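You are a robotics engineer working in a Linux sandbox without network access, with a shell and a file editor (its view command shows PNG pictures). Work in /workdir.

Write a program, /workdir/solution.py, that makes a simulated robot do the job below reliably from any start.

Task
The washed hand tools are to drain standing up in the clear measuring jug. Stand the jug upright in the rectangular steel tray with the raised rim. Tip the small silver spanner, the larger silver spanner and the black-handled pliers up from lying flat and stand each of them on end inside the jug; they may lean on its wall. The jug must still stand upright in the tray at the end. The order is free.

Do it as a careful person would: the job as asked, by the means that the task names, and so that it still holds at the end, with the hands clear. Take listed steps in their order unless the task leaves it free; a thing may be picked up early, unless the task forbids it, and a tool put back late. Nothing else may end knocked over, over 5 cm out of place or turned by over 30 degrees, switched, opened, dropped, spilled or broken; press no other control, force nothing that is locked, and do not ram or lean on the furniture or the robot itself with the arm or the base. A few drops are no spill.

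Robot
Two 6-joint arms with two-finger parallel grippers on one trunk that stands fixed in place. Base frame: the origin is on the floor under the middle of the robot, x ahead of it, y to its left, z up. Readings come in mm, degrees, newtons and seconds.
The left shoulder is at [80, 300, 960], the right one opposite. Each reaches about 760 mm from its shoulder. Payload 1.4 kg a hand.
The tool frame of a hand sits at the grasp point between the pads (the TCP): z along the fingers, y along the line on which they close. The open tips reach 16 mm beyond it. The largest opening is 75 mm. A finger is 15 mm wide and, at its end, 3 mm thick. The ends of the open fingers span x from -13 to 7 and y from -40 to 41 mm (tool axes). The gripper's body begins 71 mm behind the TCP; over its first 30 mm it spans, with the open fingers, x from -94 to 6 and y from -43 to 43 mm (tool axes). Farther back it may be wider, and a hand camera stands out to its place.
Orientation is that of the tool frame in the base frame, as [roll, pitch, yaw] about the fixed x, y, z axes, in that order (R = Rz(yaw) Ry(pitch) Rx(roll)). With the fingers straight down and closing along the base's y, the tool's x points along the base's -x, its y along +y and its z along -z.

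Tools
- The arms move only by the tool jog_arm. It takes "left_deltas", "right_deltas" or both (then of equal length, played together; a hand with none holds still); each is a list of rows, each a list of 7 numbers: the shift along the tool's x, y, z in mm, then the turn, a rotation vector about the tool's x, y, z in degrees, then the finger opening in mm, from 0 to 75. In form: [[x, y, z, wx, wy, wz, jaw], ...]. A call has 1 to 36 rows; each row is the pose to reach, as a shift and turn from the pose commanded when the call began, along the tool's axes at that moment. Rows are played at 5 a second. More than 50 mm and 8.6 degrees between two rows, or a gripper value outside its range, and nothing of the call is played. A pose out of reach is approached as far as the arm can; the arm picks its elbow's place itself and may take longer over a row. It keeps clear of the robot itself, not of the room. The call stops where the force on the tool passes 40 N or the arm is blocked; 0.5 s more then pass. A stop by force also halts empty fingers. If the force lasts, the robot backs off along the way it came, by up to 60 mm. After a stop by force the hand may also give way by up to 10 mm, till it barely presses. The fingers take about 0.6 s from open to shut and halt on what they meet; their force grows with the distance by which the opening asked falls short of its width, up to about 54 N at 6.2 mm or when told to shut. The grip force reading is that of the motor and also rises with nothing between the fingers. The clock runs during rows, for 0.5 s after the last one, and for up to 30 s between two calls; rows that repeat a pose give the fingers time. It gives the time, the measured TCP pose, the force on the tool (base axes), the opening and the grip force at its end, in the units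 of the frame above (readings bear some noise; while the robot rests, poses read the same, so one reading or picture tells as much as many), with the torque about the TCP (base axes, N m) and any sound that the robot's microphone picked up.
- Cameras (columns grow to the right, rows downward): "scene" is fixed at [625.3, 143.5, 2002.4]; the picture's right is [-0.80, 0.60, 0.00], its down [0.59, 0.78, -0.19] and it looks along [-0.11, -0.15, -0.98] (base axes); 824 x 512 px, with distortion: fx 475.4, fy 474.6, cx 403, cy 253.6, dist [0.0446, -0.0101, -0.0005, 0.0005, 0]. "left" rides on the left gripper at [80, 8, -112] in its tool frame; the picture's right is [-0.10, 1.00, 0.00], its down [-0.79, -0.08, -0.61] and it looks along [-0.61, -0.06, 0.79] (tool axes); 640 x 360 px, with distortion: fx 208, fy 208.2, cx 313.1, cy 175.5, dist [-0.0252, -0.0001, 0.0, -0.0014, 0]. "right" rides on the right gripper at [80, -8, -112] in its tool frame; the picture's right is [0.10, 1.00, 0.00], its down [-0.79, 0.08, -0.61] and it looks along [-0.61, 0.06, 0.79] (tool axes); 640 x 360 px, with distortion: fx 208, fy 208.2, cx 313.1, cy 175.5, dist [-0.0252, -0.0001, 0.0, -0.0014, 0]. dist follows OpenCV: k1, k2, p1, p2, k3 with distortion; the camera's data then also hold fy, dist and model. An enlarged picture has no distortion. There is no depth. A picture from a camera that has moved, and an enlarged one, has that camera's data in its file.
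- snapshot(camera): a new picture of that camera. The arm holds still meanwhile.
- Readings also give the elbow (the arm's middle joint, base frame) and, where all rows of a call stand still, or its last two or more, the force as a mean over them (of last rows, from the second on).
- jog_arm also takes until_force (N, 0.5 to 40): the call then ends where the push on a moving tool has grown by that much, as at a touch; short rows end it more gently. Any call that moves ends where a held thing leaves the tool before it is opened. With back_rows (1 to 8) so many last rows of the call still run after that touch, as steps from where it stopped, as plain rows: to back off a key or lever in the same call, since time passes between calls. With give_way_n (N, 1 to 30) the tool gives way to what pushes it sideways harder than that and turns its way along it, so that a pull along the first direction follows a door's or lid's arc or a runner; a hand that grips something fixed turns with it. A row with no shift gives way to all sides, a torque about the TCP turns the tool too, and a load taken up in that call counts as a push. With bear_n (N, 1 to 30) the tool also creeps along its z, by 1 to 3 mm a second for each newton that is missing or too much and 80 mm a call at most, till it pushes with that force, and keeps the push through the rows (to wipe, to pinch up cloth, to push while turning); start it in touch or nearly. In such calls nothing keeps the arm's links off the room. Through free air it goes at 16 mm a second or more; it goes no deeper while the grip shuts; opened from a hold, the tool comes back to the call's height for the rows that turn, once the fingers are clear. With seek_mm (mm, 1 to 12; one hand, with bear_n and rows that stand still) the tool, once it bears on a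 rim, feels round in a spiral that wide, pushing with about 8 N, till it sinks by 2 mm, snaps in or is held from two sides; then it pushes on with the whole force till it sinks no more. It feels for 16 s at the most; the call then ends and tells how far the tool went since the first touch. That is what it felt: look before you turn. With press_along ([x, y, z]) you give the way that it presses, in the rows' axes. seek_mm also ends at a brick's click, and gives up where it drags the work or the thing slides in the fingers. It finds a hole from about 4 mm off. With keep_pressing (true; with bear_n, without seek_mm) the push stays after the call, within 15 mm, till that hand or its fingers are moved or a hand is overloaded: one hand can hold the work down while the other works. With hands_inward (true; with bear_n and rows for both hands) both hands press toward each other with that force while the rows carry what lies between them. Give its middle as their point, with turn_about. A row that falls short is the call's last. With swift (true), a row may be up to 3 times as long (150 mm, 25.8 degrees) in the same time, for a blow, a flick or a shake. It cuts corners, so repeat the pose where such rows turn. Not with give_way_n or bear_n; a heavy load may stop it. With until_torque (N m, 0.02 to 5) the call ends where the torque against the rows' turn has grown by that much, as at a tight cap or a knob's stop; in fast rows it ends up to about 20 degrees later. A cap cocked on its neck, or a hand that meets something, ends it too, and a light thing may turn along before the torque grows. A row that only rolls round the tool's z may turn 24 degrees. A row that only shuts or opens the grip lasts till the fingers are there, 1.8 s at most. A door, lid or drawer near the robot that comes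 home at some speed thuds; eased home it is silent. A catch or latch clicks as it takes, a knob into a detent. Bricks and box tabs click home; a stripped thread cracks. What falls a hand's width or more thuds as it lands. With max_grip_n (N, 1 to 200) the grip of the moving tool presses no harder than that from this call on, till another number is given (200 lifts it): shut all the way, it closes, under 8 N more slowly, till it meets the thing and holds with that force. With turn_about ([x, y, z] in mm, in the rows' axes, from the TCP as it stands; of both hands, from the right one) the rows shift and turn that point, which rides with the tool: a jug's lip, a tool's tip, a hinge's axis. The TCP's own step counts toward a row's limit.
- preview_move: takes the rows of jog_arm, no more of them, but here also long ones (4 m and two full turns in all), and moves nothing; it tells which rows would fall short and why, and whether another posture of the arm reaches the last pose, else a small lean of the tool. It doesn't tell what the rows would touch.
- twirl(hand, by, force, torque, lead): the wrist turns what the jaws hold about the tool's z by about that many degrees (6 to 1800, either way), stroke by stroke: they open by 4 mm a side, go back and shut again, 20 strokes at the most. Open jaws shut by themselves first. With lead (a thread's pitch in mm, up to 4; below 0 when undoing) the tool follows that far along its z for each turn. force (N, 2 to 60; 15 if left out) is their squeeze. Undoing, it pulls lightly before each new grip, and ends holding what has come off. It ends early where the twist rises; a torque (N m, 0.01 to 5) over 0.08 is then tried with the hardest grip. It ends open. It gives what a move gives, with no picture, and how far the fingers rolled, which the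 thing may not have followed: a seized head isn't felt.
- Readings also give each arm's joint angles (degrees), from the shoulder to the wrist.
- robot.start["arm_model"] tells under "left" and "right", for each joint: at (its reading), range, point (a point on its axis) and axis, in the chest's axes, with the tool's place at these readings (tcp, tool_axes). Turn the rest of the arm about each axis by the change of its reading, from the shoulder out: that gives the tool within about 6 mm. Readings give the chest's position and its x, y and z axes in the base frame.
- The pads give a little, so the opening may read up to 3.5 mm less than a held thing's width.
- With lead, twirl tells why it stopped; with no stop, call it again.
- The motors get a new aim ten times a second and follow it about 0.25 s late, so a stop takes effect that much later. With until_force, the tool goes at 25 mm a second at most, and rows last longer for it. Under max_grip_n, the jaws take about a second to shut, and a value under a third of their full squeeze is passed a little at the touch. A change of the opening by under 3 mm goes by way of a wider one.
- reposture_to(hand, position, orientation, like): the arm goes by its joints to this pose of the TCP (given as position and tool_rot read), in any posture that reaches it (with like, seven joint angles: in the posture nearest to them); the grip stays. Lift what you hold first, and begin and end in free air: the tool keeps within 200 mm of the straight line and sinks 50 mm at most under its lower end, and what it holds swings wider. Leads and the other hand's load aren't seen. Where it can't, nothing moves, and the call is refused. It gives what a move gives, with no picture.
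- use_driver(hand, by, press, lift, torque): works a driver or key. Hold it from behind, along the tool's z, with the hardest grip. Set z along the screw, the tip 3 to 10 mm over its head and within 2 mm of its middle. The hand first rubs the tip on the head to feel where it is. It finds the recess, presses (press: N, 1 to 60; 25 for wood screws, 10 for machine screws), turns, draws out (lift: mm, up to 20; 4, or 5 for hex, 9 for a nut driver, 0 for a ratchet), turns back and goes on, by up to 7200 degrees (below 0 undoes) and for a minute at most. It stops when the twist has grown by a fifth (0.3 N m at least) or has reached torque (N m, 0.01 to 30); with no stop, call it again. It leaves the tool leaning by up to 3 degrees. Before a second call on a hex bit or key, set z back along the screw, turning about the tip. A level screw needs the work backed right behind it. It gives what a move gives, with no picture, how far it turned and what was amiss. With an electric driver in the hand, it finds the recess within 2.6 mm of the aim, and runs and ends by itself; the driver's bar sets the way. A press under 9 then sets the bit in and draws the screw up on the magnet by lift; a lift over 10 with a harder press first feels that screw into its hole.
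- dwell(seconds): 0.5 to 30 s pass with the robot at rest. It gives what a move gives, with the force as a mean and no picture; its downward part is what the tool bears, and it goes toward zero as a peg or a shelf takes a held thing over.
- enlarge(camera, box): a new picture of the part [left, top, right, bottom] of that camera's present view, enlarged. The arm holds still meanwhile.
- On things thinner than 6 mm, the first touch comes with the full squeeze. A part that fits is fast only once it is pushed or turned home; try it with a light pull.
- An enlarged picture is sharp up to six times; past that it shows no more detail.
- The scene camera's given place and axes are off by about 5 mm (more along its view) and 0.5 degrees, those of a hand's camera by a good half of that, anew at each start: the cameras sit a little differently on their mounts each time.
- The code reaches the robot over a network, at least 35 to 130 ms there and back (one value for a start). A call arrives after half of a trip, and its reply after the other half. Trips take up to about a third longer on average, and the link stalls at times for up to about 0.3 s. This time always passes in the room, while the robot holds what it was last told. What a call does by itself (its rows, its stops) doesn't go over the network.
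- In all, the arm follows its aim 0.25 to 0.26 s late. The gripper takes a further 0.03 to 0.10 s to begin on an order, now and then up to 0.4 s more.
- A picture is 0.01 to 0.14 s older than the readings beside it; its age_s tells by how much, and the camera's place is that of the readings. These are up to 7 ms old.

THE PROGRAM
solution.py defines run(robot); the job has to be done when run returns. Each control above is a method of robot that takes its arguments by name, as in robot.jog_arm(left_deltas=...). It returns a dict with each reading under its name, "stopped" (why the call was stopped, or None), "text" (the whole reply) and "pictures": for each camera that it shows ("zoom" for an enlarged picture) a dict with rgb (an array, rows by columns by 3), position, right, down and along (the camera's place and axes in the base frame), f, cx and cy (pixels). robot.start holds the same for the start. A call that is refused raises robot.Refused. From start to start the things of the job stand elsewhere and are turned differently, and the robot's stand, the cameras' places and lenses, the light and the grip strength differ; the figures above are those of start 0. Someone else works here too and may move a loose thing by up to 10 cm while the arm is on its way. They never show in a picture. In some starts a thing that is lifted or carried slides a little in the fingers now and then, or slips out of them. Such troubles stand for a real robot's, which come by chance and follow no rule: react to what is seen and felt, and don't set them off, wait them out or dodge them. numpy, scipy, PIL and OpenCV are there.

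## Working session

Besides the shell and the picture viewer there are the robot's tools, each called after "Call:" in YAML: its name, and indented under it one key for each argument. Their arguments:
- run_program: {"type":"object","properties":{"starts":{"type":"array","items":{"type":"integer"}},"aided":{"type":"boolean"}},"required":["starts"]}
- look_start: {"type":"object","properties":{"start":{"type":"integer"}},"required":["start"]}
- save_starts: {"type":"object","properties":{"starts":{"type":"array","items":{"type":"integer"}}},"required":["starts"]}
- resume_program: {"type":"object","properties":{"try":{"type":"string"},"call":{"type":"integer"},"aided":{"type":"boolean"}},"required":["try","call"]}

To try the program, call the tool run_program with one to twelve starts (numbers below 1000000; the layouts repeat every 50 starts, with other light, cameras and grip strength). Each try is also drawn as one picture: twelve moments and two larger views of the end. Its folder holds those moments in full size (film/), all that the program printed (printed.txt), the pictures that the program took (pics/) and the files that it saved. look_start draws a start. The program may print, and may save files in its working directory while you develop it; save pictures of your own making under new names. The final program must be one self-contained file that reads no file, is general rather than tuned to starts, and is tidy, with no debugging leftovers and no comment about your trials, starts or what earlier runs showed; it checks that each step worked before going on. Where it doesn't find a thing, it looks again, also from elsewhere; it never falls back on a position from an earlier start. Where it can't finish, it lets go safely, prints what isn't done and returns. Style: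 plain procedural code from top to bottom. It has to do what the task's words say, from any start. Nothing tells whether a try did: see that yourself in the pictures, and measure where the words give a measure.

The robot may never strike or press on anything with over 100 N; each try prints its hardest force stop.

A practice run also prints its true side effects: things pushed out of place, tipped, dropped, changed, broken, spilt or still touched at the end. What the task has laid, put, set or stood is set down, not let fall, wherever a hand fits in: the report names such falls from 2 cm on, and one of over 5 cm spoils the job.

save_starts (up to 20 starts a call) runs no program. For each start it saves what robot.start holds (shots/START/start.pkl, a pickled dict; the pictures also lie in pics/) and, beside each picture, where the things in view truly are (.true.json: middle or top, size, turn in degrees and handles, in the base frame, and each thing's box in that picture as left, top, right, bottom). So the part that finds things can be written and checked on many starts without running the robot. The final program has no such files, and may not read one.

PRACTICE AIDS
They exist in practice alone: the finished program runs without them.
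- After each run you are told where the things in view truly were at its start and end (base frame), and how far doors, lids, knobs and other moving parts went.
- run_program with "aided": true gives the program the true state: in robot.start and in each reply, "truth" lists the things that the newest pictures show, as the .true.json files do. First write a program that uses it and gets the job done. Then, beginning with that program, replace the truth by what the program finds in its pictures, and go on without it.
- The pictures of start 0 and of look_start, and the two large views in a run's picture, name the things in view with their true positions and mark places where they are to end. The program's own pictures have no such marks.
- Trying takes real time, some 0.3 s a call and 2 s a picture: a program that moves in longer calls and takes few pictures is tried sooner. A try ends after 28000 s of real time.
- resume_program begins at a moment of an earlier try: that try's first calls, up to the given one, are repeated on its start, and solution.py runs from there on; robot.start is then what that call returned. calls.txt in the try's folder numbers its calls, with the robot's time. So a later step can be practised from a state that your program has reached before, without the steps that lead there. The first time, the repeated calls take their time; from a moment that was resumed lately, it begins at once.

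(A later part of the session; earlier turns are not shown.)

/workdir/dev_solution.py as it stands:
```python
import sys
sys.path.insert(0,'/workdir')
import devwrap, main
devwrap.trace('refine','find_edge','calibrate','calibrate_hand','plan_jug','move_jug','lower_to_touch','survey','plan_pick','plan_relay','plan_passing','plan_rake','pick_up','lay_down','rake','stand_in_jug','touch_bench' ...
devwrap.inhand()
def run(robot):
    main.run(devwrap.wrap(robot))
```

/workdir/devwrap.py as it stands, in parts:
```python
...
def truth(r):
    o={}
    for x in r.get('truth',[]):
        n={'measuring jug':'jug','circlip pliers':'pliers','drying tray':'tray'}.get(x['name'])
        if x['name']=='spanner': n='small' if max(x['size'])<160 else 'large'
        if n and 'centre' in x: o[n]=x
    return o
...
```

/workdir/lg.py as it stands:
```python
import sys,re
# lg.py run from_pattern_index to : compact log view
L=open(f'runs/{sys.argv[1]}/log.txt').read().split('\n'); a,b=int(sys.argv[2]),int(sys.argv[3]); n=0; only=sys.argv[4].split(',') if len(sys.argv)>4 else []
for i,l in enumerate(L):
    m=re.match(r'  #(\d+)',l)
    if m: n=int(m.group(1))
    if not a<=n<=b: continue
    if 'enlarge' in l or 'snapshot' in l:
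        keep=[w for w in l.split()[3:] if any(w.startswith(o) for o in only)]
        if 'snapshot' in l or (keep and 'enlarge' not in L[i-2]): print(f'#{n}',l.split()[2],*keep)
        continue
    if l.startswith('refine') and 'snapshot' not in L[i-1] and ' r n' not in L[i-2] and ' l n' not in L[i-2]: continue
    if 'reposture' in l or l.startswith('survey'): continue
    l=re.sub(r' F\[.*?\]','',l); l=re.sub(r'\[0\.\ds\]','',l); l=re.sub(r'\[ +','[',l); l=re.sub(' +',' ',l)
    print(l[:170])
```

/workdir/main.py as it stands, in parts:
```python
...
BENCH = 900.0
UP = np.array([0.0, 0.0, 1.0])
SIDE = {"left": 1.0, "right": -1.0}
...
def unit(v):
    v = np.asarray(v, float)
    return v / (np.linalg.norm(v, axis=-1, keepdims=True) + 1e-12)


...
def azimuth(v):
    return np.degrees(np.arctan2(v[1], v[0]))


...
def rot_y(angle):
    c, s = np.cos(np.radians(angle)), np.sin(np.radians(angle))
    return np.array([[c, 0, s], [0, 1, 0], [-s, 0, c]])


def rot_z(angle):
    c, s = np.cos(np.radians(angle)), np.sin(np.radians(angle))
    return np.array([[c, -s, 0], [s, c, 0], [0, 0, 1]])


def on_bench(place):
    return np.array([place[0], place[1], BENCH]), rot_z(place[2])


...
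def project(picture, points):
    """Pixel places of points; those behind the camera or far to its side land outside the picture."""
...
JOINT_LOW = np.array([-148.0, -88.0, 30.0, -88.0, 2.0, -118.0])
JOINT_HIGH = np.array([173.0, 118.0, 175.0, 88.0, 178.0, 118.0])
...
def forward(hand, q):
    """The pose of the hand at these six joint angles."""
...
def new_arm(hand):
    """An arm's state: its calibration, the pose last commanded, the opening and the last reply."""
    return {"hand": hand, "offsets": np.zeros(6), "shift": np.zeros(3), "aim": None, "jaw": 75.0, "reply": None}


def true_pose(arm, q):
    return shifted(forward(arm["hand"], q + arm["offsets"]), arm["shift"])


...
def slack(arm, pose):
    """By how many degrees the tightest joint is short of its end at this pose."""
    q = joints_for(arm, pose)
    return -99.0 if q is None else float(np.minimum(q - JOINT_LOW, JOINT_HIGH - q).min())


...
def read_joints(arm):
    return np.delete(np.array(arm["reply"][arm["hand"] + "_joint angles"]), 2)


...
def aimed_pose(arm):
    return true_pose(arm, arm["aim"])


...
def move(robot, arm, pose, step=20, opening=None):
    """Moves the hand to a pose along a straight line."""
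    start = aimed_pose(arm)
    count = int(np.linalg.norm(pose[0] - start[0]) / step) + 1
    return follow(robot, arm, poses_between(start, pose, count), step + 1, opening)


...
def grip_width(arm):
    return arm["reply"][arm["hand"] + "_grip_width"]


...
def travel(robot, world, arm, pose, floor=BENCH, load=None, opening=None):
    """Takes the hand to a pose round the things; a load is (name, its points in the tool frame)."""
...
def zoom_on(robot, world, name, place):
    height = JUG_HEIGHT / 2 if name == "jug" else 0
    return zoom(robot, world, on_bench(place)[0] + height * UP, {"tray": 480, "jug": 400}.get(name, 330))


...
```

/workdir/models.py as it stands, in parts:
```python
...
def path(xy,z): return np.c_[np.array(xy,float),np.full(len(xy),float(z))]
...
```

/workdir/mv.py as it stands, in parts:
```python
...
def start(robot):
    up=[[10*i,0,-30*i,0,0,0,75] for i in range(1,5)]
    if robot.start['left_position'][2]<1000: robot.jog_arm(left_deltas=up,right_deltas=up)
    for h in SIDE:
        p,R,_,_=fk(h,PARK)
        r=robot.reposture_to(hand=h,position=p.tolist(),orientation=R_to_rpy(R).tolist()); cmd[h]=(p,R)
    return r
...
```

View /workdir/runs/022_start12/film.png

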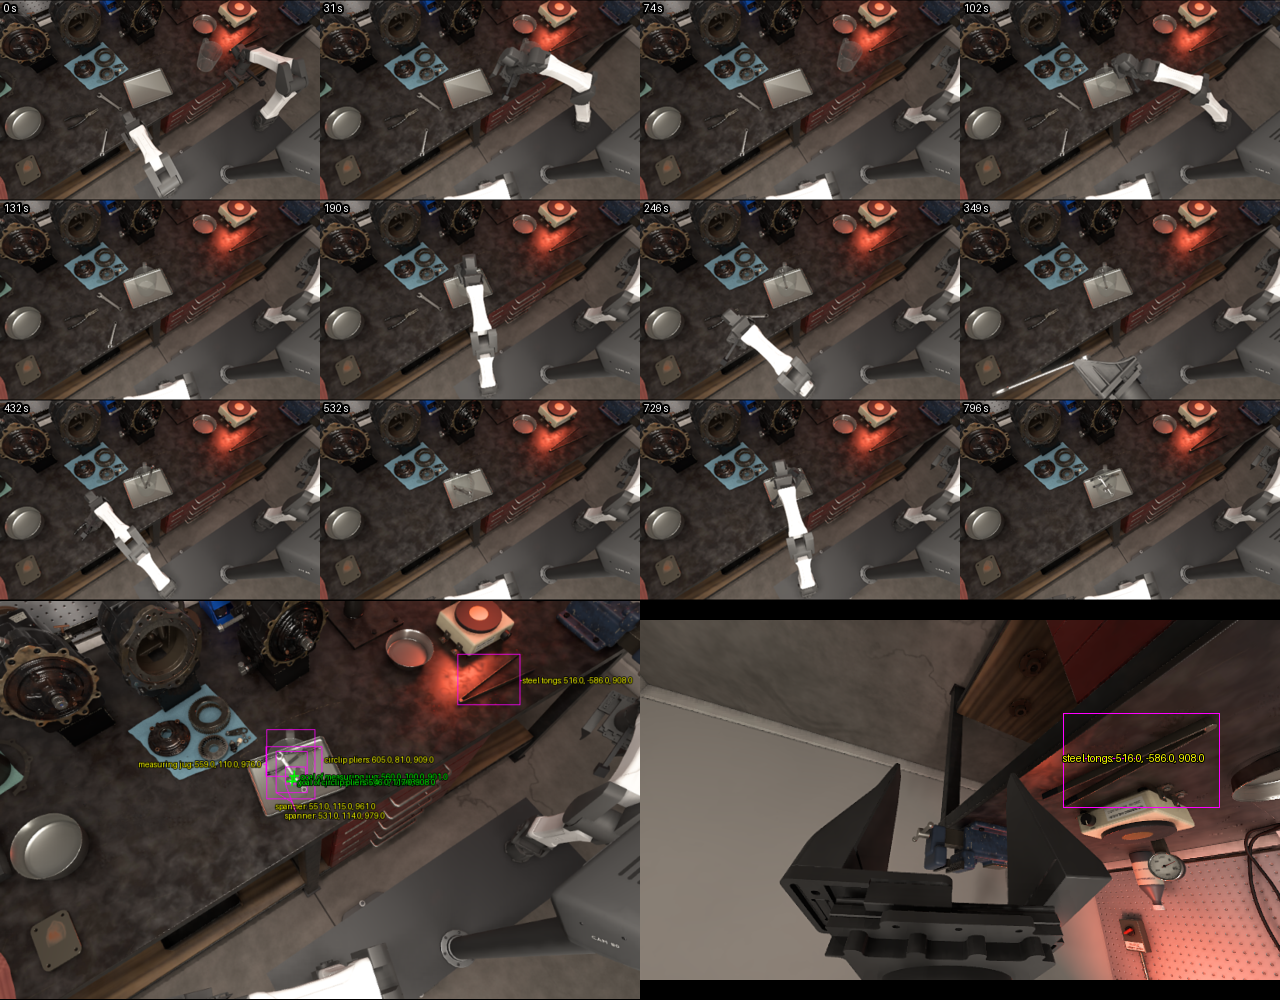

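```bash
cd /workdir; ls runs/022_start12/pics | sed -n 1,400p | tr '\n' ' ' | cut -c1-1500; echo; python lg.py 022_start12 315 400 pliers,jug | cut -c1-150
```

```text
000_left.json 000_left.png 000_right.json 000_right.png 000_scene.json 000_scene.png 006_zoom.json 006_zoom.png 007_zoom.json 007_zoom.png 008_zoom.json 008_zoom.png 009_zoom.json 009_zoom.png 010_zoom.json 010_zoom.png 011_zoom.json 011_zoom.png 012_zoom.json 012_zoom.png 013_zoom.json 013_zoom.png 014_zoom.json 014_zoom.png 015_zoom.json 015_zoom.png 016_zoom.json 016_zoom.png 017_zoom.json 017_zoom.png 018_zoom.json 018_zoom.png 019_zoom.json 019_zoom.png 023_right.json 023_right.png 026_right.json 026_right.png 029_right.json 029_right.png 033_zoom.json 033_zoom.png 034_zoom.json 034_zoom.png 035_zoom.json 035_zoom.png 036_zoom.json 036_zoom.png 037_zoom.json 037_zoom.png 040_left.json 040_left.png 043_left.json 043_left.png 046_left.json 046_left.png 048_left.json 048_left.png 052_left.json 052_left.png 056_zoom.json 056_zoom.png 057_zoom.json 057_zoom.png 058_zoom.json 058_zoom.png 059_zoom.json 059_zoom.png 060_zoom.json 060_zoom.png 063_zoom.json 063_zoom.png 071_zoom.json 071_zoom.png 090_zoom.json 090_zoom.png 091_zoom.json 091_zoom.png 092_zoom.json 092_zoom.png 093_zoom.json 093_zoom.png 094_zoom.json 094_zoom.png 095_zoom.json 095_zoom.png 098_left.json 098_left.png 101_zoom.json 101_zoom.png 102_zoom.json 102_zoom.png 103_zoom.json 103_zoom.png 104_zoom.json 104_zoom.png 105_zoom.json 105_zoom.png 107_zoom.json 107_zoom.png 108_zoom.json 108_zoom.png 109_zoom.json 109_zoom.png 110_zoom.json 110_zoom.png 111_zoom.json 111_zoom.png 112_zoom.json 112_zoom.png 113_z

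#315 scene jug[573,102,976]y-29t0z904 pliers[563,474,905]y-60t0z898
plan_pick(left pliers) -> grip(a16 b10 [-66. -19.7 17.9]) 
#318 scene jug[573,102,976]y-29t0z904 pliers[563,474,905]y-60t0z898
 #319 t446.3 l n16 err [-2.7 1.8 5. ] [0.8 -0.2 -0.4] at [492.8 511.8 967.9] w38.1/38 g0.1 
#320 left jug[573,102,976]y-29t0z904 pliers[563,474,905]y-60t0z898
seen_from_hand(left pliers {place:[545.4 462.3 299.8],flipped:False,fit:0.69} ([495.5 509.7 917.9],.)) -> (0.64,([492.7 506.5 917.9],.)) 
 #321 t448.8 l n8 err [-0.6 1.8 1.9] [0.1 -0.2 -0. ] at [491.9 508.8 936. ] w38.1/38 g0.0 
 #322 t449.6 l n1 err [-1.3 2.2 -0.4] [0.1 -0.1 0. ] at [492.1 506.7 933.7] w38.1/38 g0.0 
 #323 t450.4 l n1 err [-1.3 2.2 0.7] [0.1 -0.1 0. ] at [492.1 506.8 930.1] w38.1/38 g0.1 
 #324 t451.1 l n1 err [-0.7 2.3 1. ] [0.1 -0.1 -0.1] at [492.5 507.1 926.6] w38.1/38 g0.0 
 #325 t451.9 l n1 err [-0.8 2.8 1.3] [0.1 -0.1 -0. ] at [492.8 507.3 923. ] w38.1/38 g0.1 
 #326 t452.7 l n1 err [-0.5 2.9 1.4] [0.1 -0.1 -0. ] at [492.8 507.3 919.4] w38.1/38 g0.1 
 #327 t453.5 l n1 err [0. 2.7 4.5] [0.3 -0.5 0. ] at [493. 507.1 918.1] w38.1/38 g0.3 
 #328 t454.2 l n1 err [-0.1 2.8 8.5] [0.2 -0.6 0. ] at [493.3 507. 918.6] w38.1/38 g0.4 
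 #329 t455.0 l n1 err [-0.1 2.9 12.4] [-0. -1. 0.1] at [493.1 507.8 918.5] w38.1/38 g0.1 
lower_to_touch(left 895.89 11) -> True 
touch_bench(left ([492.7 506.5 917.9],.)) -> True 
 #330 t456.2 l n1 err [-0.7 2.7 12.4] [-0. -1. 0.2] at [492.3 507.1 917.3] w26.0/26 g0.0 
 #331 t457.0 l n1 err [0.3 3.1 12.5] [0.3 -1.1 0.2] at [493.7 506.7 916.3] w18.1/18 g0.1 
 #332 t458.0 l n1 err [0.5 2.7 12.2] [0.2 -1.1 0.2] at [494. 506.8 915.9] w9.7/0 g55.7 
 #333 t460.7 l n11 err [-4.1 0.4 -4.1] [0.1 1.3 0.1] at [489.3 505.1 956.5] w9.4/0 g56.0 
pick_up(left pliers grip(a16 b10 [-66. -19.7 17.9])) -> None 
 #334 t467.5 l n30 err [1.7 2.5 -25.5] [0.6 4.9 0.2] at [533.8 212.5 1274.6] w9.3/0 g56.2 
 #335 t471.1 l n15 err [-1.9 0.7 -21.5] [1.5 3.7 -0.2] at [549.3 138.8 1232.6] w9.4/0 g56.3 
#336 scene jug[573,102,976]y-29t0z904 pliers[598,85,1185]y-36t104z1092
refine(pic jug [558.4 107. 330.2]) -> (0.00,[558.4 107. 330.2]) 
best_find(jug (pic) {4.0:.,142.0:.}) -> None 
still_there(left jug) -> True 
#337 scene jug[573,102,976]y-29t0z904 pliers[598,85,1185]y-36t104z1092
INHAND top pliers a16 b10 x-66 F0 lean 4 tilt pred 86 true 104 centre err out 44 side -2 z 17 foot -12 az -16
 #338 t473.5 l n6 err [-4.4 0.4 -17.3] [1.4 3.3 -0.1] at [553.6 137.2 1221.6] w9.4/0 g55.8 
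 #339 t475.5 l n7 err [-1.8 -0.7 -27.8] [1.8 4.7 -0.2] at [555.4 136.7 1196.4] w9.4/0 g55.8 
 #340 t477.3 l n6 err [-5.5 1.7 -14.4] [1.5 2.7 -0.2] at [557.9 138.3 1194.9] w9.4/0 g55.8 
 #341 t479.3 l n7 err [-5.1 1.9 -8. ] [1.1 1.7 -0.1] at [564.6 138.1 1185.3] w9.4/0 g56.0 
 #342 t481.3 l n7 err [-2.3 0.1 5.3] [0.1 -0.8 -0.2] at [573.6 135.7 1182.9] w9.4/0 g55.4 
 #343 t483.4 l n7 err [7.6 -2.4 6.7] [-0.5 -2.2 -0.1] at [581.7 133.3 1170.8] w9.4/0 g55.3 
 #344 t485.3 l n7 err [9.6 -3.9 14.1] [-1.3 -3.7 -0.1] at [582.4 131.4 1163.3] w9.4/0 g55.6 
lower_into_jug(left ..) -> 104.93 
#345 scene jug[591,90,983]y-28t16z888 pliers[630,76,1119]y-46t103z1026
INHAND low pliers a16 b10 x-66 F0 lean 8 tilt pred 82 true 103 centre err out 27 side 7 z 20 foot 12 az -17
 #346 t489.6 l n18 err [2.3 1.8 -30.4] [1.5 5.5 0.3] at [553.8 139.3 1223.6] w9.4/0 g56.5 
 #347 t491.8 l n7 err [-4.5 0.2 -17.5] [1. 3.8 0.6] at [552.4 140. 1236.6] w9.4/0 g56.4 
#348 scene jug[572,101,976]y-28t0z904 pliers[591,74,1196]y-52t108z1105
refine(pic jug [558.4 107. 330.2]) -> (0.27,[557.8 105.9 330.4]) 
still_there(left jug) -> True 
#349 scene jug[572,101,976]y-28t0z904 pliers[591,74,1196]y-52t108z1105
INHAND top pliers a16 b10 x-66 F0 lean 3 tilt pred 87 true 108 centre err out 48 side 2 z 23 foot -12 az -31
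 #350 t493.9 l n7 err [0.5 0.1 -26.9] [1.2 4.9 0.6] at [557.4 139.9 1211.9] w9.4/0 g56.4 
 #351 t495.7 l n6 err [-4.5 2.1 -15.2] [0.7 3.2 0.4] at [559.3 139.9 1209.6] w9.4/0 g56.1 
 #352 t497.7 l n7 err [-2.9 3.3 -14.7] [0.9 2.9 0.4] at [567.5 138. 1194.4] w9.4/0 g56.0 
 #353 t499.6 l n7 err [0.2 1.5 -23.9] [1. 4.4 0.1] at [570.7 135.6 1170. ] w9.4/0 g56.3 
 #354 t501.6 l n7 err [-5.1 2. -9.2] [0.3 2.3 0.1] at [572.4 134.2 1170.2] w9.4/0 g56.3 
 #355 t503.4 l n6 err [-0.3 -0.5 -17.9] [0.4 2.9 -0.1] at [577. 131.1 1146.4] w9.4/0 g56.3 
 #356 t505.2 l n6 err [0.5 -0.7 -16.3] [0.4 2.5 -0. ] at [577.2 131.3 1132.7] w9.4/0 g56.5 
 #357 t507.0 l n6 err [3. -1.3 -9. ] [0.1 1.2 -0.1] at [579.5 130.8 1125.2] w9.4/0 g55.7 
 #358 t508.8 l n6 err [0.8 -0.8 -10.8] [0.1 1.3 0. ] at [577.3 131.5 1108.3] w9.4/0 g56.1 
 #359 t510.5 l n6 err [-1.7 -0.3 -18.4] [0.5 3.1 0. ] at [574.7 132. 1085.5] w9.4/0 g56.3 
 #360 t512.3 l n6 err [-0.3 -0.6 -13.8] [0.3 2.2 0.1] at [575.3 132. 1074.9] w9.4/0 g56.4 
 #361 t514.1 l n6 err [-0.2 -0.4 -12.2] [0.4 1.9 0.1] at [575.2 132.6 1061.6] w9.4/0 g56.2 
 #362 t514.9 l n1 err [0.3 -0.9 -7.9] [0.2 1.1 0.1] at [575.1 132.6 1061.1] w9.4/0 g56.1 
 #363 t515.6 l n1 err [1.2 -0.2 -4.2] [0.2 0.6 0.1] at [575.7 132.3 1060.8] w9.4/0 g55.8 
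 #364 t516.6 l n1 err [1.7 -1.4 -0.9] [0. 0. 0.] at [576.4 132.4 1060.9] w9.4/0 g55.5 
 #365 t517.4 l n1 err [2.8 -0.7 2.8] [-0.1 -0.6 0.1] at [576.9 132.3 1060.6] w9.4/0 g56.2 
 #366 t518.1 l n1 err [3.9 -0.9 6.6] [-0.1 -1.2 0.1] at [577.8 132.1 1059.7] w9.4/0 g55.5 
 #367 t518.9 l n1 err [4.2 -0.9 9.9] [-0.3 -1.8 0.1] at [578.1 131.8 1059.5] w9.4/0 g55.7 
lower_to_touch(left 1029.42 7) -> True 
lower_into_jug(left ..) -> 0.07 
#368 scene jug[550,136,978]y-3t2z902 pliers[611,69,1016]y-54t105z923
INHAND low pliers a16 b10 x-66 F0 lean 6 tilt pred 84 true 105 centre err out 81 side -10 z 21 foot 4 az -31
 #369 t520.0 l n1 err [3.9 -1.3 8.5] [-0.4 -1.7 0. ] at [577.7 131.6 1058.3] w23.5/23 g0.2 
 #370 t522.4 l n9 err [3.6 -2.1 -3.2] [0. -0.1 0.3] at [556.4 144.6 1058. ] w23.5/23 g0.2 
 #371 t525.1 l n11 err [-1.2 0.5 2.3] [-0.2 -0.5 0.2] at [551.1 146.9 1143.5] w23.5/23 g0.0 
stand_in_jug(left pliers grip(a16 b10 [-66. -19.7 17.9])) -> None [1.0s]
 #372 t530.5 l n24 err [0.9 1.2 -0.6] [-0.1 -0.2 -0.2] at [128.3 549.1 1088.3] w23.5/23 g0.1 
#374 scene jug[546,142,976]y8t0z904 pliers[599,65,984]y-66t119z898
change_in_jug(pic pic [558.4 107. 330.2]) -> 9543.56 
put_in_jug(left pliers grip(a16 b10 [-66. -19.7 17.9])) -> None [1.4s]
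#375 scene jug[546,142,976]y8t0z904 pliers[599,65,984]y-66t119z898
#378 scene jug[546,142,976]y8t0z904 pliers[599,65,984]y-66t119z898
best_find(jug (pic,pic,pic,pic) {4.0:.,142.0:.}) -> {place:[528.6 136.6 223. ],flipped:False,fit:0.30} [1.0s]
look_around({right:right,left:left}) -> None 
plan_jug(left) -> (([-36.3 -44. 140. ],.),[554.6 101.2 253. ]) 
 #389 t538.7 l n22 err [-2.1 1.7 2.3] [-0.2 0. -0.1] at [523.1 195.3 1107.1] w50.4/50 g0.1 
#390 scene jug[546,142,976]y8t0z904 pliers[599,65,984]y-66t119z898
refine(pic jug [528.6 136.6 223. ]) -> (0.13,[528.5 137.4 223.5]) 
best_find(jug (pic) {4.0:.,142.0:.}) -> None 
still_there(left jug) -> True 
 #391 t541.7 l n10 err [0. 0.8 -5.3] [0. 1. -0.1] at [525.5 194.8 1034.9] w50.4/50 g0.1 
 #392 t542.9 l n1 err [-0.1 0.9 -5.7] [0.2 0.7 -0.2] at [525.4 194.4 1034.4] w4.2/0 g55.9 ('heard', 'thud')
 #393 t545.3 l n9 err [-8.4 3.5 -13.9] [1.3 3.1 -0.1] at [517.2 197.2 1065.5] w2.3/0 g56.4 
carry_jug(left ([-36.3 -44. 140. ],.) [554.6 101.2 253. ]) -> the jug slipped out of the fingers 
 #394 t546.3 l n1 err [-4.1 2.4 -10. ] [0.7 1.9 -0.1] at [521.5 196.2 1069.1] w30.6/30 g0.1 
 #395 t548.9 l n10 err [0.4 0.9 -2.5] [0.2 0.4 -0.1] at [525.7 194.9 1142.4] w30.6/30 g0.0 
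move_jug(left ([-36.3 -44. 140. ],.) [554.6 101.2 253. ]) -> the jug slipped out of the fingers 
 #396 t554.0 l n22 err [1.1 1.9 -0.5] [0.2 0.1 0. ] at [128.5 549.9 1088.7] w30.6/30 g0.1 
#398 scene jug[537,146,982]y16t10z892 pliers[599,82,909]y-104t180z902
```

```bash
cd /workdir; sed -n 1,12p runs/022_start12/calls.txt | cut -c1-200; grep -n "" runs/022_start12/calls.txt | awk -F: '$1>330 && $1<345' | cut -c1-220; python - <<'EOF'
import glob,os
fs=sorted(glob.glob('/workdir/runs/022_start12/pics/*.png'))
print([os.path.basename(f) for f in fs if 380<int(os.path.basename(f)[:3])<480])
EOF
```

```text
1 1.4 s jog_arm
2 2.8 s reposture_to
3 4.2 s jog_arm
4 5.8 s reposture_to
5 5.9 s enlarge
6 6.0 s enlarge
7 6.1 s enlarge
8 6.1 s enlarge
9 6.8 s enlarge
10 7.5 s enlarge
11 7.6 s enlarge
12 8.3 s enlarge
331:331 457.0 s jog_arm
332:332 458.0 s jog_arm
333:333 460.7 s jog_arm
334:334 467.5 s jog_arm
335:335 471.1 s jog_arm
336:336 471.2 s enlarge
337:337 471.8 s enlarge
338:338 473.5 s jog_arm
339:339 475.5 s jog_arm
340:340 477.3 s jog_arm
341:341 479.3 s jog_arm
342:342 481.3 s jog_arm
343:343 483.4 s jog_arm
344:344 485.3 s jog_arm
['385_zoom.png', '388_zoom.png', '389_zoom.png', '409_zoom.png', '415_zoom.png', '416_zoom.png', '417_zoom.png', '418_zoom.png', '419_zoom.png', '421_zoom.png', '422_zoom.png', '423_zoom.png', '424_zoom.png', '425_zoom.png', '426_zoom.png', '427_zoom.png', '428_zoom.png', '429_zoom.png', '430_zoom.png', '432_zoom.png', '440_zoom.png', '441_zoom.png', '442_zoom.png', '443_zoom.png', '444_zoom.png', '445_zoom.png', '446_zoom.png', '447_zoom.png', '448_zoom.png', '449_zoom.png', '450_zoom.png', '451_zoom.png', '452_zoom.png', '453_zoom.png', '456_right.png', '458_right.png', '460_right.png', '462_right.png', '464_right.png', '466_right.png', '470_left.png',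 '472_left.png', '474_left.png', '477_left.png', '479_left.png']
```

```bash
cd /workdir; cat runs/022_start12/pics/388_zoom.json | cut -c1-600; python - <<'EOF'
from PIL import Image
ims=[Image.open(f'/workdir/runs/022_start12/pics/{n}_zoom.png').convert('RGB').resize((640,398)) for n in (385,388,389,409)]
W=Image.new('RGB',(1280,796))
for i,m in enumerate(ims): W.paste(m,(640*(i%2),398*(i//2)))
W.save('/tmp/a.png')
EOF
```

```text
{"position": [114.7, 326.9, 1952.3], "right": [-0.5469, -0.8372, 0.0], "down": [-0.7755, 0.5066, -0.3767], "along": [0.3154, -0.206, -0.9263], "f": 2241.7, "cx": 533.7, "cy": 436.0, "age_s": 0.075}
```

View /tmp/a.png

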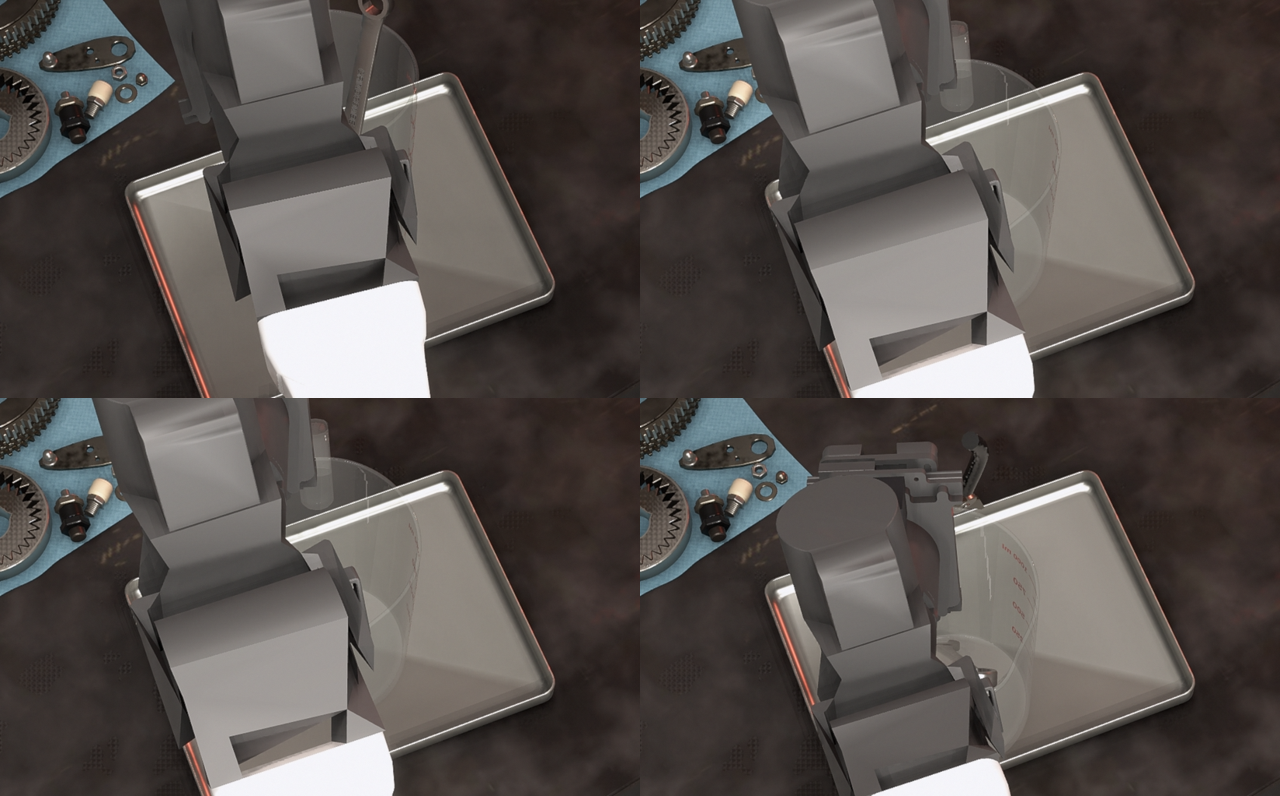

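```bash
cd /workdir; python lg.py 022_start0 205 232 pliers | cut -c1-150 | tail -22; cat > solution.py <<'EOF'
import sys,pickle
sys.path.insert(0,'/workdir')
import numpy as np, main
from main import *
def run(robot):
    out={'start':{k:v for k,v in robot.start.items() if k!='pictures'}}
    r=robot.snapshot(camera='left'); out['own']=r
    r=robot.enlarge(camera='left',box=[170,0,450,250]); out['ownz']=r
    p=np.array(robot.start['left_position']); arm=new_arm('right')
    best=None
    for x in (200,260,320):
      for y in (-420,-330):
        for z in (1130,1180):
          pos=np.array([x,y,z]); h=azimuth(p-pos)
          for pitch in range(60,130,5):
           for roll in (0,45,-45,90,-90):
            R=rot_z(h)@rot_y(pitch)@rot_z(roll); cam=pos+R@[80,-8,-112]; al=R@np.array([-.61,.06,.79])
            d=unit(p-[0,0,70]-cam); s=slack(arm,(pos,R))
            if s>5:
                m=d@al
                if best is None or m>best[0]: best=(m,pos,R,pitch,roll)
    print(best[0],best[1],best[3:])
    r=robot.reposture_to(hand='right',position=best[1].tolist(),orientation=Rotation.from_matrix(best[2]).as_euler('xyz',degrees=True).tolist())
    r=robot.snapshot(camera='right'); out['other']=r
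    c=project(r['pictures']['right'],p-[0,0,70])
    r=robot.enlarge(camera='right',box=[int(c[0]-110),int(c[1]-80),int(c[0]+110),int(c[1]+80)]); out['otherz']=r
    pickle.dump(out,open('out.pkl','wb'))
EOF
```

```text
 #211 t334.1 l n1 err [-0.6 2.3 0.9] [0. 0.3 0.1] at [553.7 309.2 919.1] w38.3/38 g0.2 
 #212 t334.9 l n1 err [-0.8 2.3 4.8] [0.2 -0.1 0. ] at [553.2 309.9 919. ] w38.3/38 g0.0 
 #213 t335.8 l n1 err [-0.8 2.3 8.7] [0.2 -0.4 0. ] at [553.2 309.9 918.7] w38.3/38 g0.3 
 #214 t336.6 l n1 err [-0.8 2.3 12.5] [-0. -0.6 0.1] at [553.2 309.2 918.9] w38.3/38 g0.1 
lower_to_touch(left 895.89 11) -> True 
touch_bench(left ([552.5 309.2 917.9],.)) -> True 
 #215 t337.5 l n1 err [-2.2 2.5 12.3] [-0.1 -0.2 0.3] at [552.3 309.8 917.1] w26.2/26 g0.3 
 #216 t338.9 l n1 err [-2. 2.4 12.5] [-0.2 -0.4 0.1] at [552.1 309.5 916.3] w18.4/18 g0.0 
 #217 t339.9 l n1 err [-2. 1.9 12. ] [-0.2 -0.4 0.3] at [552.4 309.5 915.9] w9.2/0 g54.2 
 #218 t342.7 l n11 err [-2.3 2.3 -14.7] [0.6 2.3 0.2] at [551.8 309.1 946.1] w9.2/0 g53.6 
pick_up(left pliers grip(a16 b10 [-66. -19.7 17.9])) -> None 
 #219 t347.9 l n31 err [30.8 106.3 -103. ] [-19.1 38.7 26.7] at [546.7 176.4 1189.8] w0.2/0 g37.4 stopped in row 22 (left hand): the held thing left t
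stand_in_jug(left pliers grip(a16 b10 [-66. -19.7 17.9])) -> the pliers slipped out of the fingers 
 #220 t352.9 l n22 err [2.2 2.6 1.6] [0. 0.1 -0.1] at [160.8 542.6 1086.1] w0.2/0 g37.1 
#222 scene pliers[635,257,905]y-136t0z898
#226 scene pliers[635,257,905]y-136t0z898
best_find(pliers (pic,pic,pic,pic) {4.0:.}) -> {place:[621.1 265. 223.7],flipped:False,fit:0.77} [1.0s]
put_in_jug(left pliers grip(a16 b10 [-66. -19.7 17.9])) -> the pliers slipped out of the fingers [2.0s]
#230 scene pliers[635,257,905]y-136t0z898
plan_pick(left pliers) -> None 
plan_pick(right pliers) -> None 
plan_relay(left pliers) -> (grip(a-30 b10 [-32.9 -19.3 18.2]),[566. 240. 270.]) 
```

Call:
resume_program:
  try: "022_start12"
  call: 335
  aided: true

```text
start 12: the program crashed; ended at 471 s after 2 calls; force stops 0; side effects: pliers arm is still touched; picture: runs/023_start12/film.png
truly, at the start (base frame, mm): measuring jug middle [520.0, -276.0, 972.0], turned -21.0 degrees; drying tray top [560.0, 101.0, 901.0], turned -101.0 degrees; spanner middle [421.0, 448.0, 903.0], turned 142.0 degrees; oil jug top [506.0, -271.0, 904.0], turned -21.0 degrees; spanner middle [602.0, 322.0, 904.0], turned 23.0 degrees; circlip pliers middle [616.0, 485.0, 905.0], turned -90.0 degrees; steel tongs middle [516.0, -586.0, 908.0], turned -90.0 degrees; drying tray middle [560.0, 101.0, 909.0], turned -101.0 degrees; spanners drawer middle [560.0, -250.0, 740.0], slid to 0.0 (shut 0.0, open 400.0); pliers handle middle [586.0, 503.0, 906.0], turned to -0.0 degrees (shut 0.0, open 14.0); bearings drawer middle [560.0, -250.0, 624.0], slid to 0.0 (shut 0.0, open 400.0); steel parts dish middle [730.0, -430.0, 921.0], turned -90.0 degrees; neutral switch middle [739.0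, 204.0, 910.0], turned -135.0 degrees
truly, at the end (base frame, mm): measuring jug middle [573.0, 102.0, 976.0], turned -29.0 degrees; spanner middle [575.0, 73.0, 992.0], turned 101.0 degrees; circlip pliers middle [598.0, 85.0, 1185.0], turned -36.0 degrees; pliers handle middle [586.0, 117.0, 1193.0], turned to -0.0 degrees (shut 0.0, open 14.0); drying tray middle [560.0, 101.0, 909.0], turned -101.0 degrees; bolted input shaft middle [785.0, -84.0, 1112.0], turned to 0.0 degrees (shut 0.0, open 360.0); inner mounting bolt middle [915.0, 94.0, 1148.0], turned to 0.0 degrees (shut 0.0, open 14283.0); neutral switch middle [739.0, 204.0, 910.0], turned -135.0 degrees; breather middle [742.0, 183.0, 907.0], turned 37.0 degrees; bolt shank middle [918.0, 57.0, 1148.0], slid to 0.0 (shut 0.0, open 63.0); washer middle [740.0, 162.0, 901.0], turned -90.0 degrees; steel tongs middle [516.0, -586.0, 908.0], turned -90.0 degrees; shift arm middle [780.0, 171.0, 908.0], turned -109.0 degrees; pump drive gear middle [761.0, 254.0, 907.0], turned -96.0 degrees; pump ring gear middle [766.0, 254.0, 907.0], turned -95.0 degrees; clutch spring middle [962.0, 197.0, 1189.0], turned -82.0 degrees
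truly, parts that move: spanners drawer slides from 0 (shut) to 400 (open) mm: 0 at the start, 0 to 0 on the way, 0 at the end; pliers handle turns from 0 (shut) to 14 (open) degrees: -0 at the start, -0 to 2 on the way, -0 at the end; bearings drawer slides from 0 (shut) to 400 (open) mm: 0 at the start, 0 to 0 on the way, 0 at the end; bolted input shaft turns from 0 (shut) to 360 (open) degrees: 0 at the start, 0 to 0 on the way, 0 at the end; heater dial turns from 0 (shut) to 90 (open) degrees: 0 at the start, 0 to 0 on the way, 0 at the end; bolt shank slides from 0 (shut) to 63 (open) mm: 0 at the start, 0 to 0 on the way, 0 at the end; inner mounting bolt turns from 0 (shut) to 14283 (open) degrees: 0 at the start, 0 to 0 on the way, 0 at the end; gauge lifter slides from 0 (shut) to 20 (open) mm: -0 at the start, -0 to -0 on the way, -0 at the end
Traceback (most recent call last):
  File "solution.py", line 22, in run
    print(best[0],best[1],best[3:])
          ~~~~^^^
TypeError: 'NoneType' object is not subscriptable
```

```bash
cd /workdir; cat > solution.py <<'EOF'
import sys,pickle
sys.path.insert(0,'/workdir')
import numpy as np, main
from main import *
def run(robot):
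    out={'start':{k:v for k,v in robot.start.items() if k!='pictures'}}
    r=robot.snapshot(camera='left'); out['own']=r
    r=robot.enlarge(camera='left',box=[170,0,450,250]); out['ownz']=r
    p=np.array(robot.start['left_position']); arm=new_arm('right')
    best=None; rng=np.random.default_rng(0)
    for q in rng.uniform(JOINT_LOW+5,JOINT_HIGH-5,(40000,6)):
        pos,R=forward('right',q)
        if not(1120<pos[2]<1300 and 350<pos[0]<600 and -330<pos[1]<-150): continue
        cam=pos+R@[80,-8,-112]; al=R@np.array([-.61,.06,.79]); m=unit(p-[0,0,70]-cam)@al
        if best is None or m>best[0]: best=(m,pos,R,q)
    print(best[0],best[1],best[3])
    r=robot.reposture_to(hand='right',position=best[1].tolist(),orientation=Rotation.from_matrix(best[2]).as_euler('xyz',degrees=True).tolist())
    r=robot.snapshot(camera='right'); out['other']=r
    c=project(r['pictures']['right'],p-[0,0,70]); c=np.clip(c,[110,80],[529,279])
    r=robot.enlarge(camera='right',box=[int(c[0]-110),int(c[1]-80),int(c[0]+110),int(c[1]+80)]); out['otherz']=r
    pickle.dump(out,open('out.pkl','wb'))
EOF
python - <<'EOF'
from PIL import Image
import glob
fs=sorted(glob.glob('/workdir/runs/023_start12/pics/*.png')); print(fs)
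EOF
```

```text
['/workdir/runs/023_start12/pics/376_left.png', '/workdir/runs/023_start12/pics/377_zoom.png']
```

Call:
resume_program:
  try: "022_start12"
  call: 335
  aided: true

```text
start 12: the program crashed; ended at 473 s after 3 calls; force stops 0; side effects: pliers arm is still touched; picture: runs/024_start12/film.png
truly, at the start (base frame, mm): measuring jug middle [520.0, -276.0, 972.0], turned -21.0 degrees; drying tray top [560.0, 101.0, 901.0], turned -101.0 degrees; spanner middle [421.0, 448.0, 903.0], turned 142.0 degrees; oil jug top [506.0, -271.0, 904.0], turned -21.0 degrees; spanner middle [602.0, 322.0, 904.0], turned 23.0 degrees; circlip pliers middle [616.0, 485.0, 905.0], turned -90.0 degrees; steel tongs middle [516.0, -586.0, 908.0], turned -90.0 degrees; drying tray middle [560.0, 101.0, 909.0], turned -101.0 degrees; spanners drawer middle [560.0, -250.0, 740.0], slid to 0.0 (shut 0.0, open 400.0); pliers handle middle [586.0, 503.0, 906.0], turned to -0.0 degrees (shut 0.0, open 14.0); bearings drawer middle [560.0, -250.0, 624.0], slid to 0.0 (shut 0.0, open 400.0); steel parts dish middle [730.0, -430.0, 921.0], turned -90.0 degrees; neutral switch middle [739.0, 204.0, 910.0], turned -135.0 degrees
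truly, at the end (base frame, mm): measuring jug middle [573.0, 102.0, 976.0], turned -29.0 degrees; spanner middle [575.0, 73.0, 992.0], turned 101.0 degrees; circlip pliers middle [598.0, 85.0, 1185.0], turned -37.0 degrees; pliers handle middle [586.0, 117.0, 1193.0], turned to -0.0 degrees (shut 0.0, open 14.0); drying tray middle [560.0, 101.0, 909.0], turned -101.0 degrees; bolted input shaft middle [785.0, -84.0, 1112.0], turned to 0.0 degrees (shut 0.0, open 360.0); inner mounting bolt middle [915.0, 94.0, 1148.0], turned to 0.0 degrees (shut 0.0, open 14283.0); neutral switch middle [739.0, 204.0, 910.0], turned -135.0 degrees; breather middle [742.0, 183.0, 907.0], turned 37.0 degrees; bolt shank middle [918.0, 57.0, 1148.0], slid to 0.0 (shut 0.0, open 63.0); washer middle [740.0, 162.0, 901.0], turned -90.0 degrees; steel tongs middle [516.0, -586.0, 908.0], turned -90.0 degrees; shift arm middle [780.0, 171.0, 908.0], turned -109.0 degrees; pump drive gear middle [761.0, 254.0, 907.0], turned -96.0 degrees; pump ring gear middle [766.0, 254.0, 907.0], turned -95.0 degrees; clutch spring middle [962.0, 197.0, 1189.0], turned -82.0 degrees
truly, parts that move: spanners drawer slides from 0 (shut) to 400 (open) mm: 0 at the start, 0 to 0 on the way, 0 at the end; pliers handle turns from 0 (shut) to 14 (open) degrees: -0 at the start, -0 to -0 on the way, -0 at the end; bearings drawer slides from 0 (shut) to 400 (open) mm: 0 at the start, 0 to 0 on the way, 0 at the end; bolted input shaft turns from 0 (shut) to 360 (open) degrees: 0 at the start, 0 to 0 on the way, 0 at the end; inner mounting bolt turns from 0 (shut) to 14283 (open) degrees: 0 at the start, 0 to 0 on the way, 0 at the end; bolt shank slides from 0 (shut) to 63 (open) mm: 0 at the start,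 0 to 0 on the way, 0 at the end
0.99878158346793 [ 359.23491081 -276.95816745 1210.1061795 ] [ -6.71542436 -42.57397237 119.23168715  28.01780051  55.58104618
 -90.7963931 ]
Traceback (most recent call last):
  File "solution.py", line 17, in run
    r=robot.reposture_to(hand='right',position=best[1].tolist(),orientation=Rotation.from_matrix(best[2]).as_euler('xyz',degrees=True).tolist())
Refused: it found no way there; nothing moved
```

```bash
cd /workdir; python - <<'EOF'
from PIL import Image
a=Image.open('/workdir/runs/023_start12/pics/376_left.png').convert('RGB'); b=Image.open('/workdir/runs/023_start12/pics/377_zoom.png').convert('RGB'); print(b.size)
W=Image.new('RGB',(640+b.size[0],max(360,b.size[1]))); W.paste(a,(0,0)); W.paste(b,(640,0)); W.save('/tmp/a.png')
EOF
```

```text
(640, 358)
```

View /tmp/a.png

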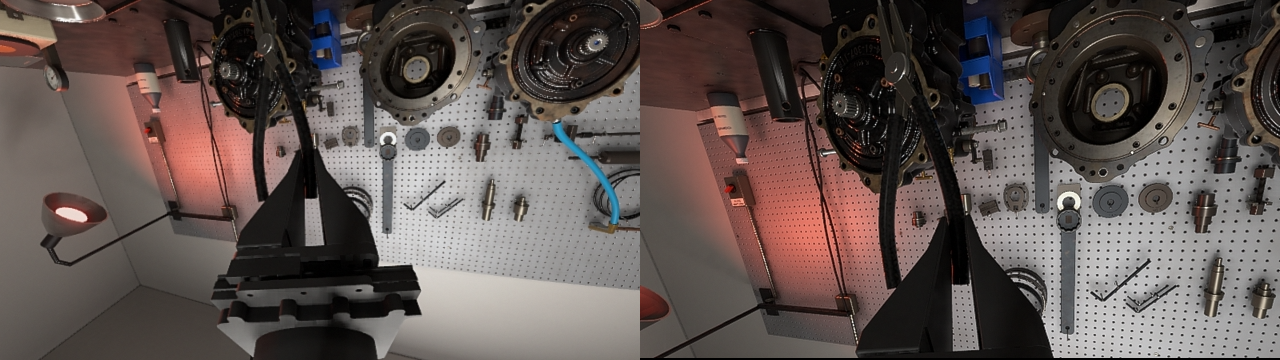

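```bash
cd /workdir; cat > collect.py <<'EOF'
"""dev: collects in-hand pictures"""
import pickle, numpy as np, main, devwrap
from main import *
def watch_q(arm,target):
    best=None; rng=np.random.default_rng(0); s=SIDE[arm['hand']]
    for q in rng.uniform([-30,-60,60,-80,10,-110],[30,30,170,80,120,110],(15000,6)):
        pos,R=forward(arm['hand'],q)
        if not(1130<pos[2]<1250 and target[0]-150<pos[0]<target[0]+20 and 250<s*(pos[1]-target[1])<340): continue
        cam=pos+R@[80,8*s,-112]; al=R@np.array([-.61,-.06*s,.79]); m=unit(target-cam)@al
        if best is None or m>best[0]: best=(m,q)
    return best[1]
def install():
    f=main.stand_in_jug; g=main.lower_into_jug; h=main.put_in_jug; S={'n':0}; D={}
    def own(tag):
        robot,world,arm,name,grip=S['a']; hand=arm['hand']
        a=robot.snapshot(camera=hand); b=robot.enlarge(camera=hand,box=[200,0,430,230])
        D[tag]=dict(pic=a['pictures'][hand],zoom=b['pictures']['zoom'],q=read_joints(arm),w=grip_width(arm),truth=devwrap.truth(a),arm={k:arm[k] for k in('hand','offsets','shift')})
    def other(tag):
        robot,o=S['r'],S['o']; a=robot.snapshot(camera=o['hand']); c=project(a['pictures'][o['hand']],S['t']); c=np.clip(c,[140,120],[499,239])
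        b=robot.enlarge(camera=o['hand'],box=[int(c[0]-140),int(c[1]-120),int(c[0]+140),int(c[1]+120)])
        D['o'+tag]=dict(pic=a['pictures'][o['hand']],zoom=b['pictures']['zoom'],q=read_joints(o),w=grip_width(o),truth=devwrap.truth(a),arm={k:o[k] for k in('hand','offsets','shift')})
    def h2(robot,world,arm,name,grip):
        D.clear(); o=robot.arms['left' if arm['hand']=='right' else 'right']; S.update(r=robot,o=o,t=on_bench(world['things']['jug']['place'])[0]+170*UP)
        travel(robot,world,o,true_pose(o,watch_q(o,S['t'])),BENCH+150); other('before')
        D.update(name=name,grip=dict(grip),thing=dict(world['things'][name]),jug=world['things']['jug']['place'].copy(),tray=world['things']['tray']['place'].copy(),scene_before=zoom_on(robot,world,'jug',world['things']['jug']['place']))
        r=h(robot,world,arm,name,grip); other('after'); D['result']=r; D['scene_after']=zoom_on(robot,world,'jug',D['jug']); D['truth_after']=devwrap.truth(robot.last)
        S['n']+=1; pickle.dump(D,open(f"inhand{S['n']}.pkl",'wb')); return r
    def f2(*a):
        S['a']=a; own('lift'); return f(*a)
    def g2(robot,arm,path):
        own('top'); other('top'); p=aimed_pose(arm)
        if move(robot,arm,(p[0]+15*UP,rot_z(-SIDE[arm['hand']]*14)@p[1])): own('top2')
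        move(robot,arm,p); r=g(robot,arm,path); own('low'); other('low'); return r
    main.stand_in_jug=f2; main.lower_into_jug=g2; main.put_in_jug=h2
EOF
sed 's/^devwrap.inhand()/devwrap.inhand(); import collect; collect.install()/' dev_solution.py > solution.py; cat solution.py | tail -4
```

```text
devwrap.trace('refine','find_edge','calibrate','calibrate_hand','plan_jug','move_jug','lower_to_touch','survey','plan_pick','plan_relay','plan_passing','plan_rake','pick_up','lay_down','rake','stand_in_jug','touch_bench','seen_from_hand','still_there','change_in_jug','lower_into_jug','put_in_jug','look_around','carry_jug','best_find')
devwrap.inhand(); import collect; collect.install()
def run(robot):
    main.run(devwrap.wrap(robot))
```

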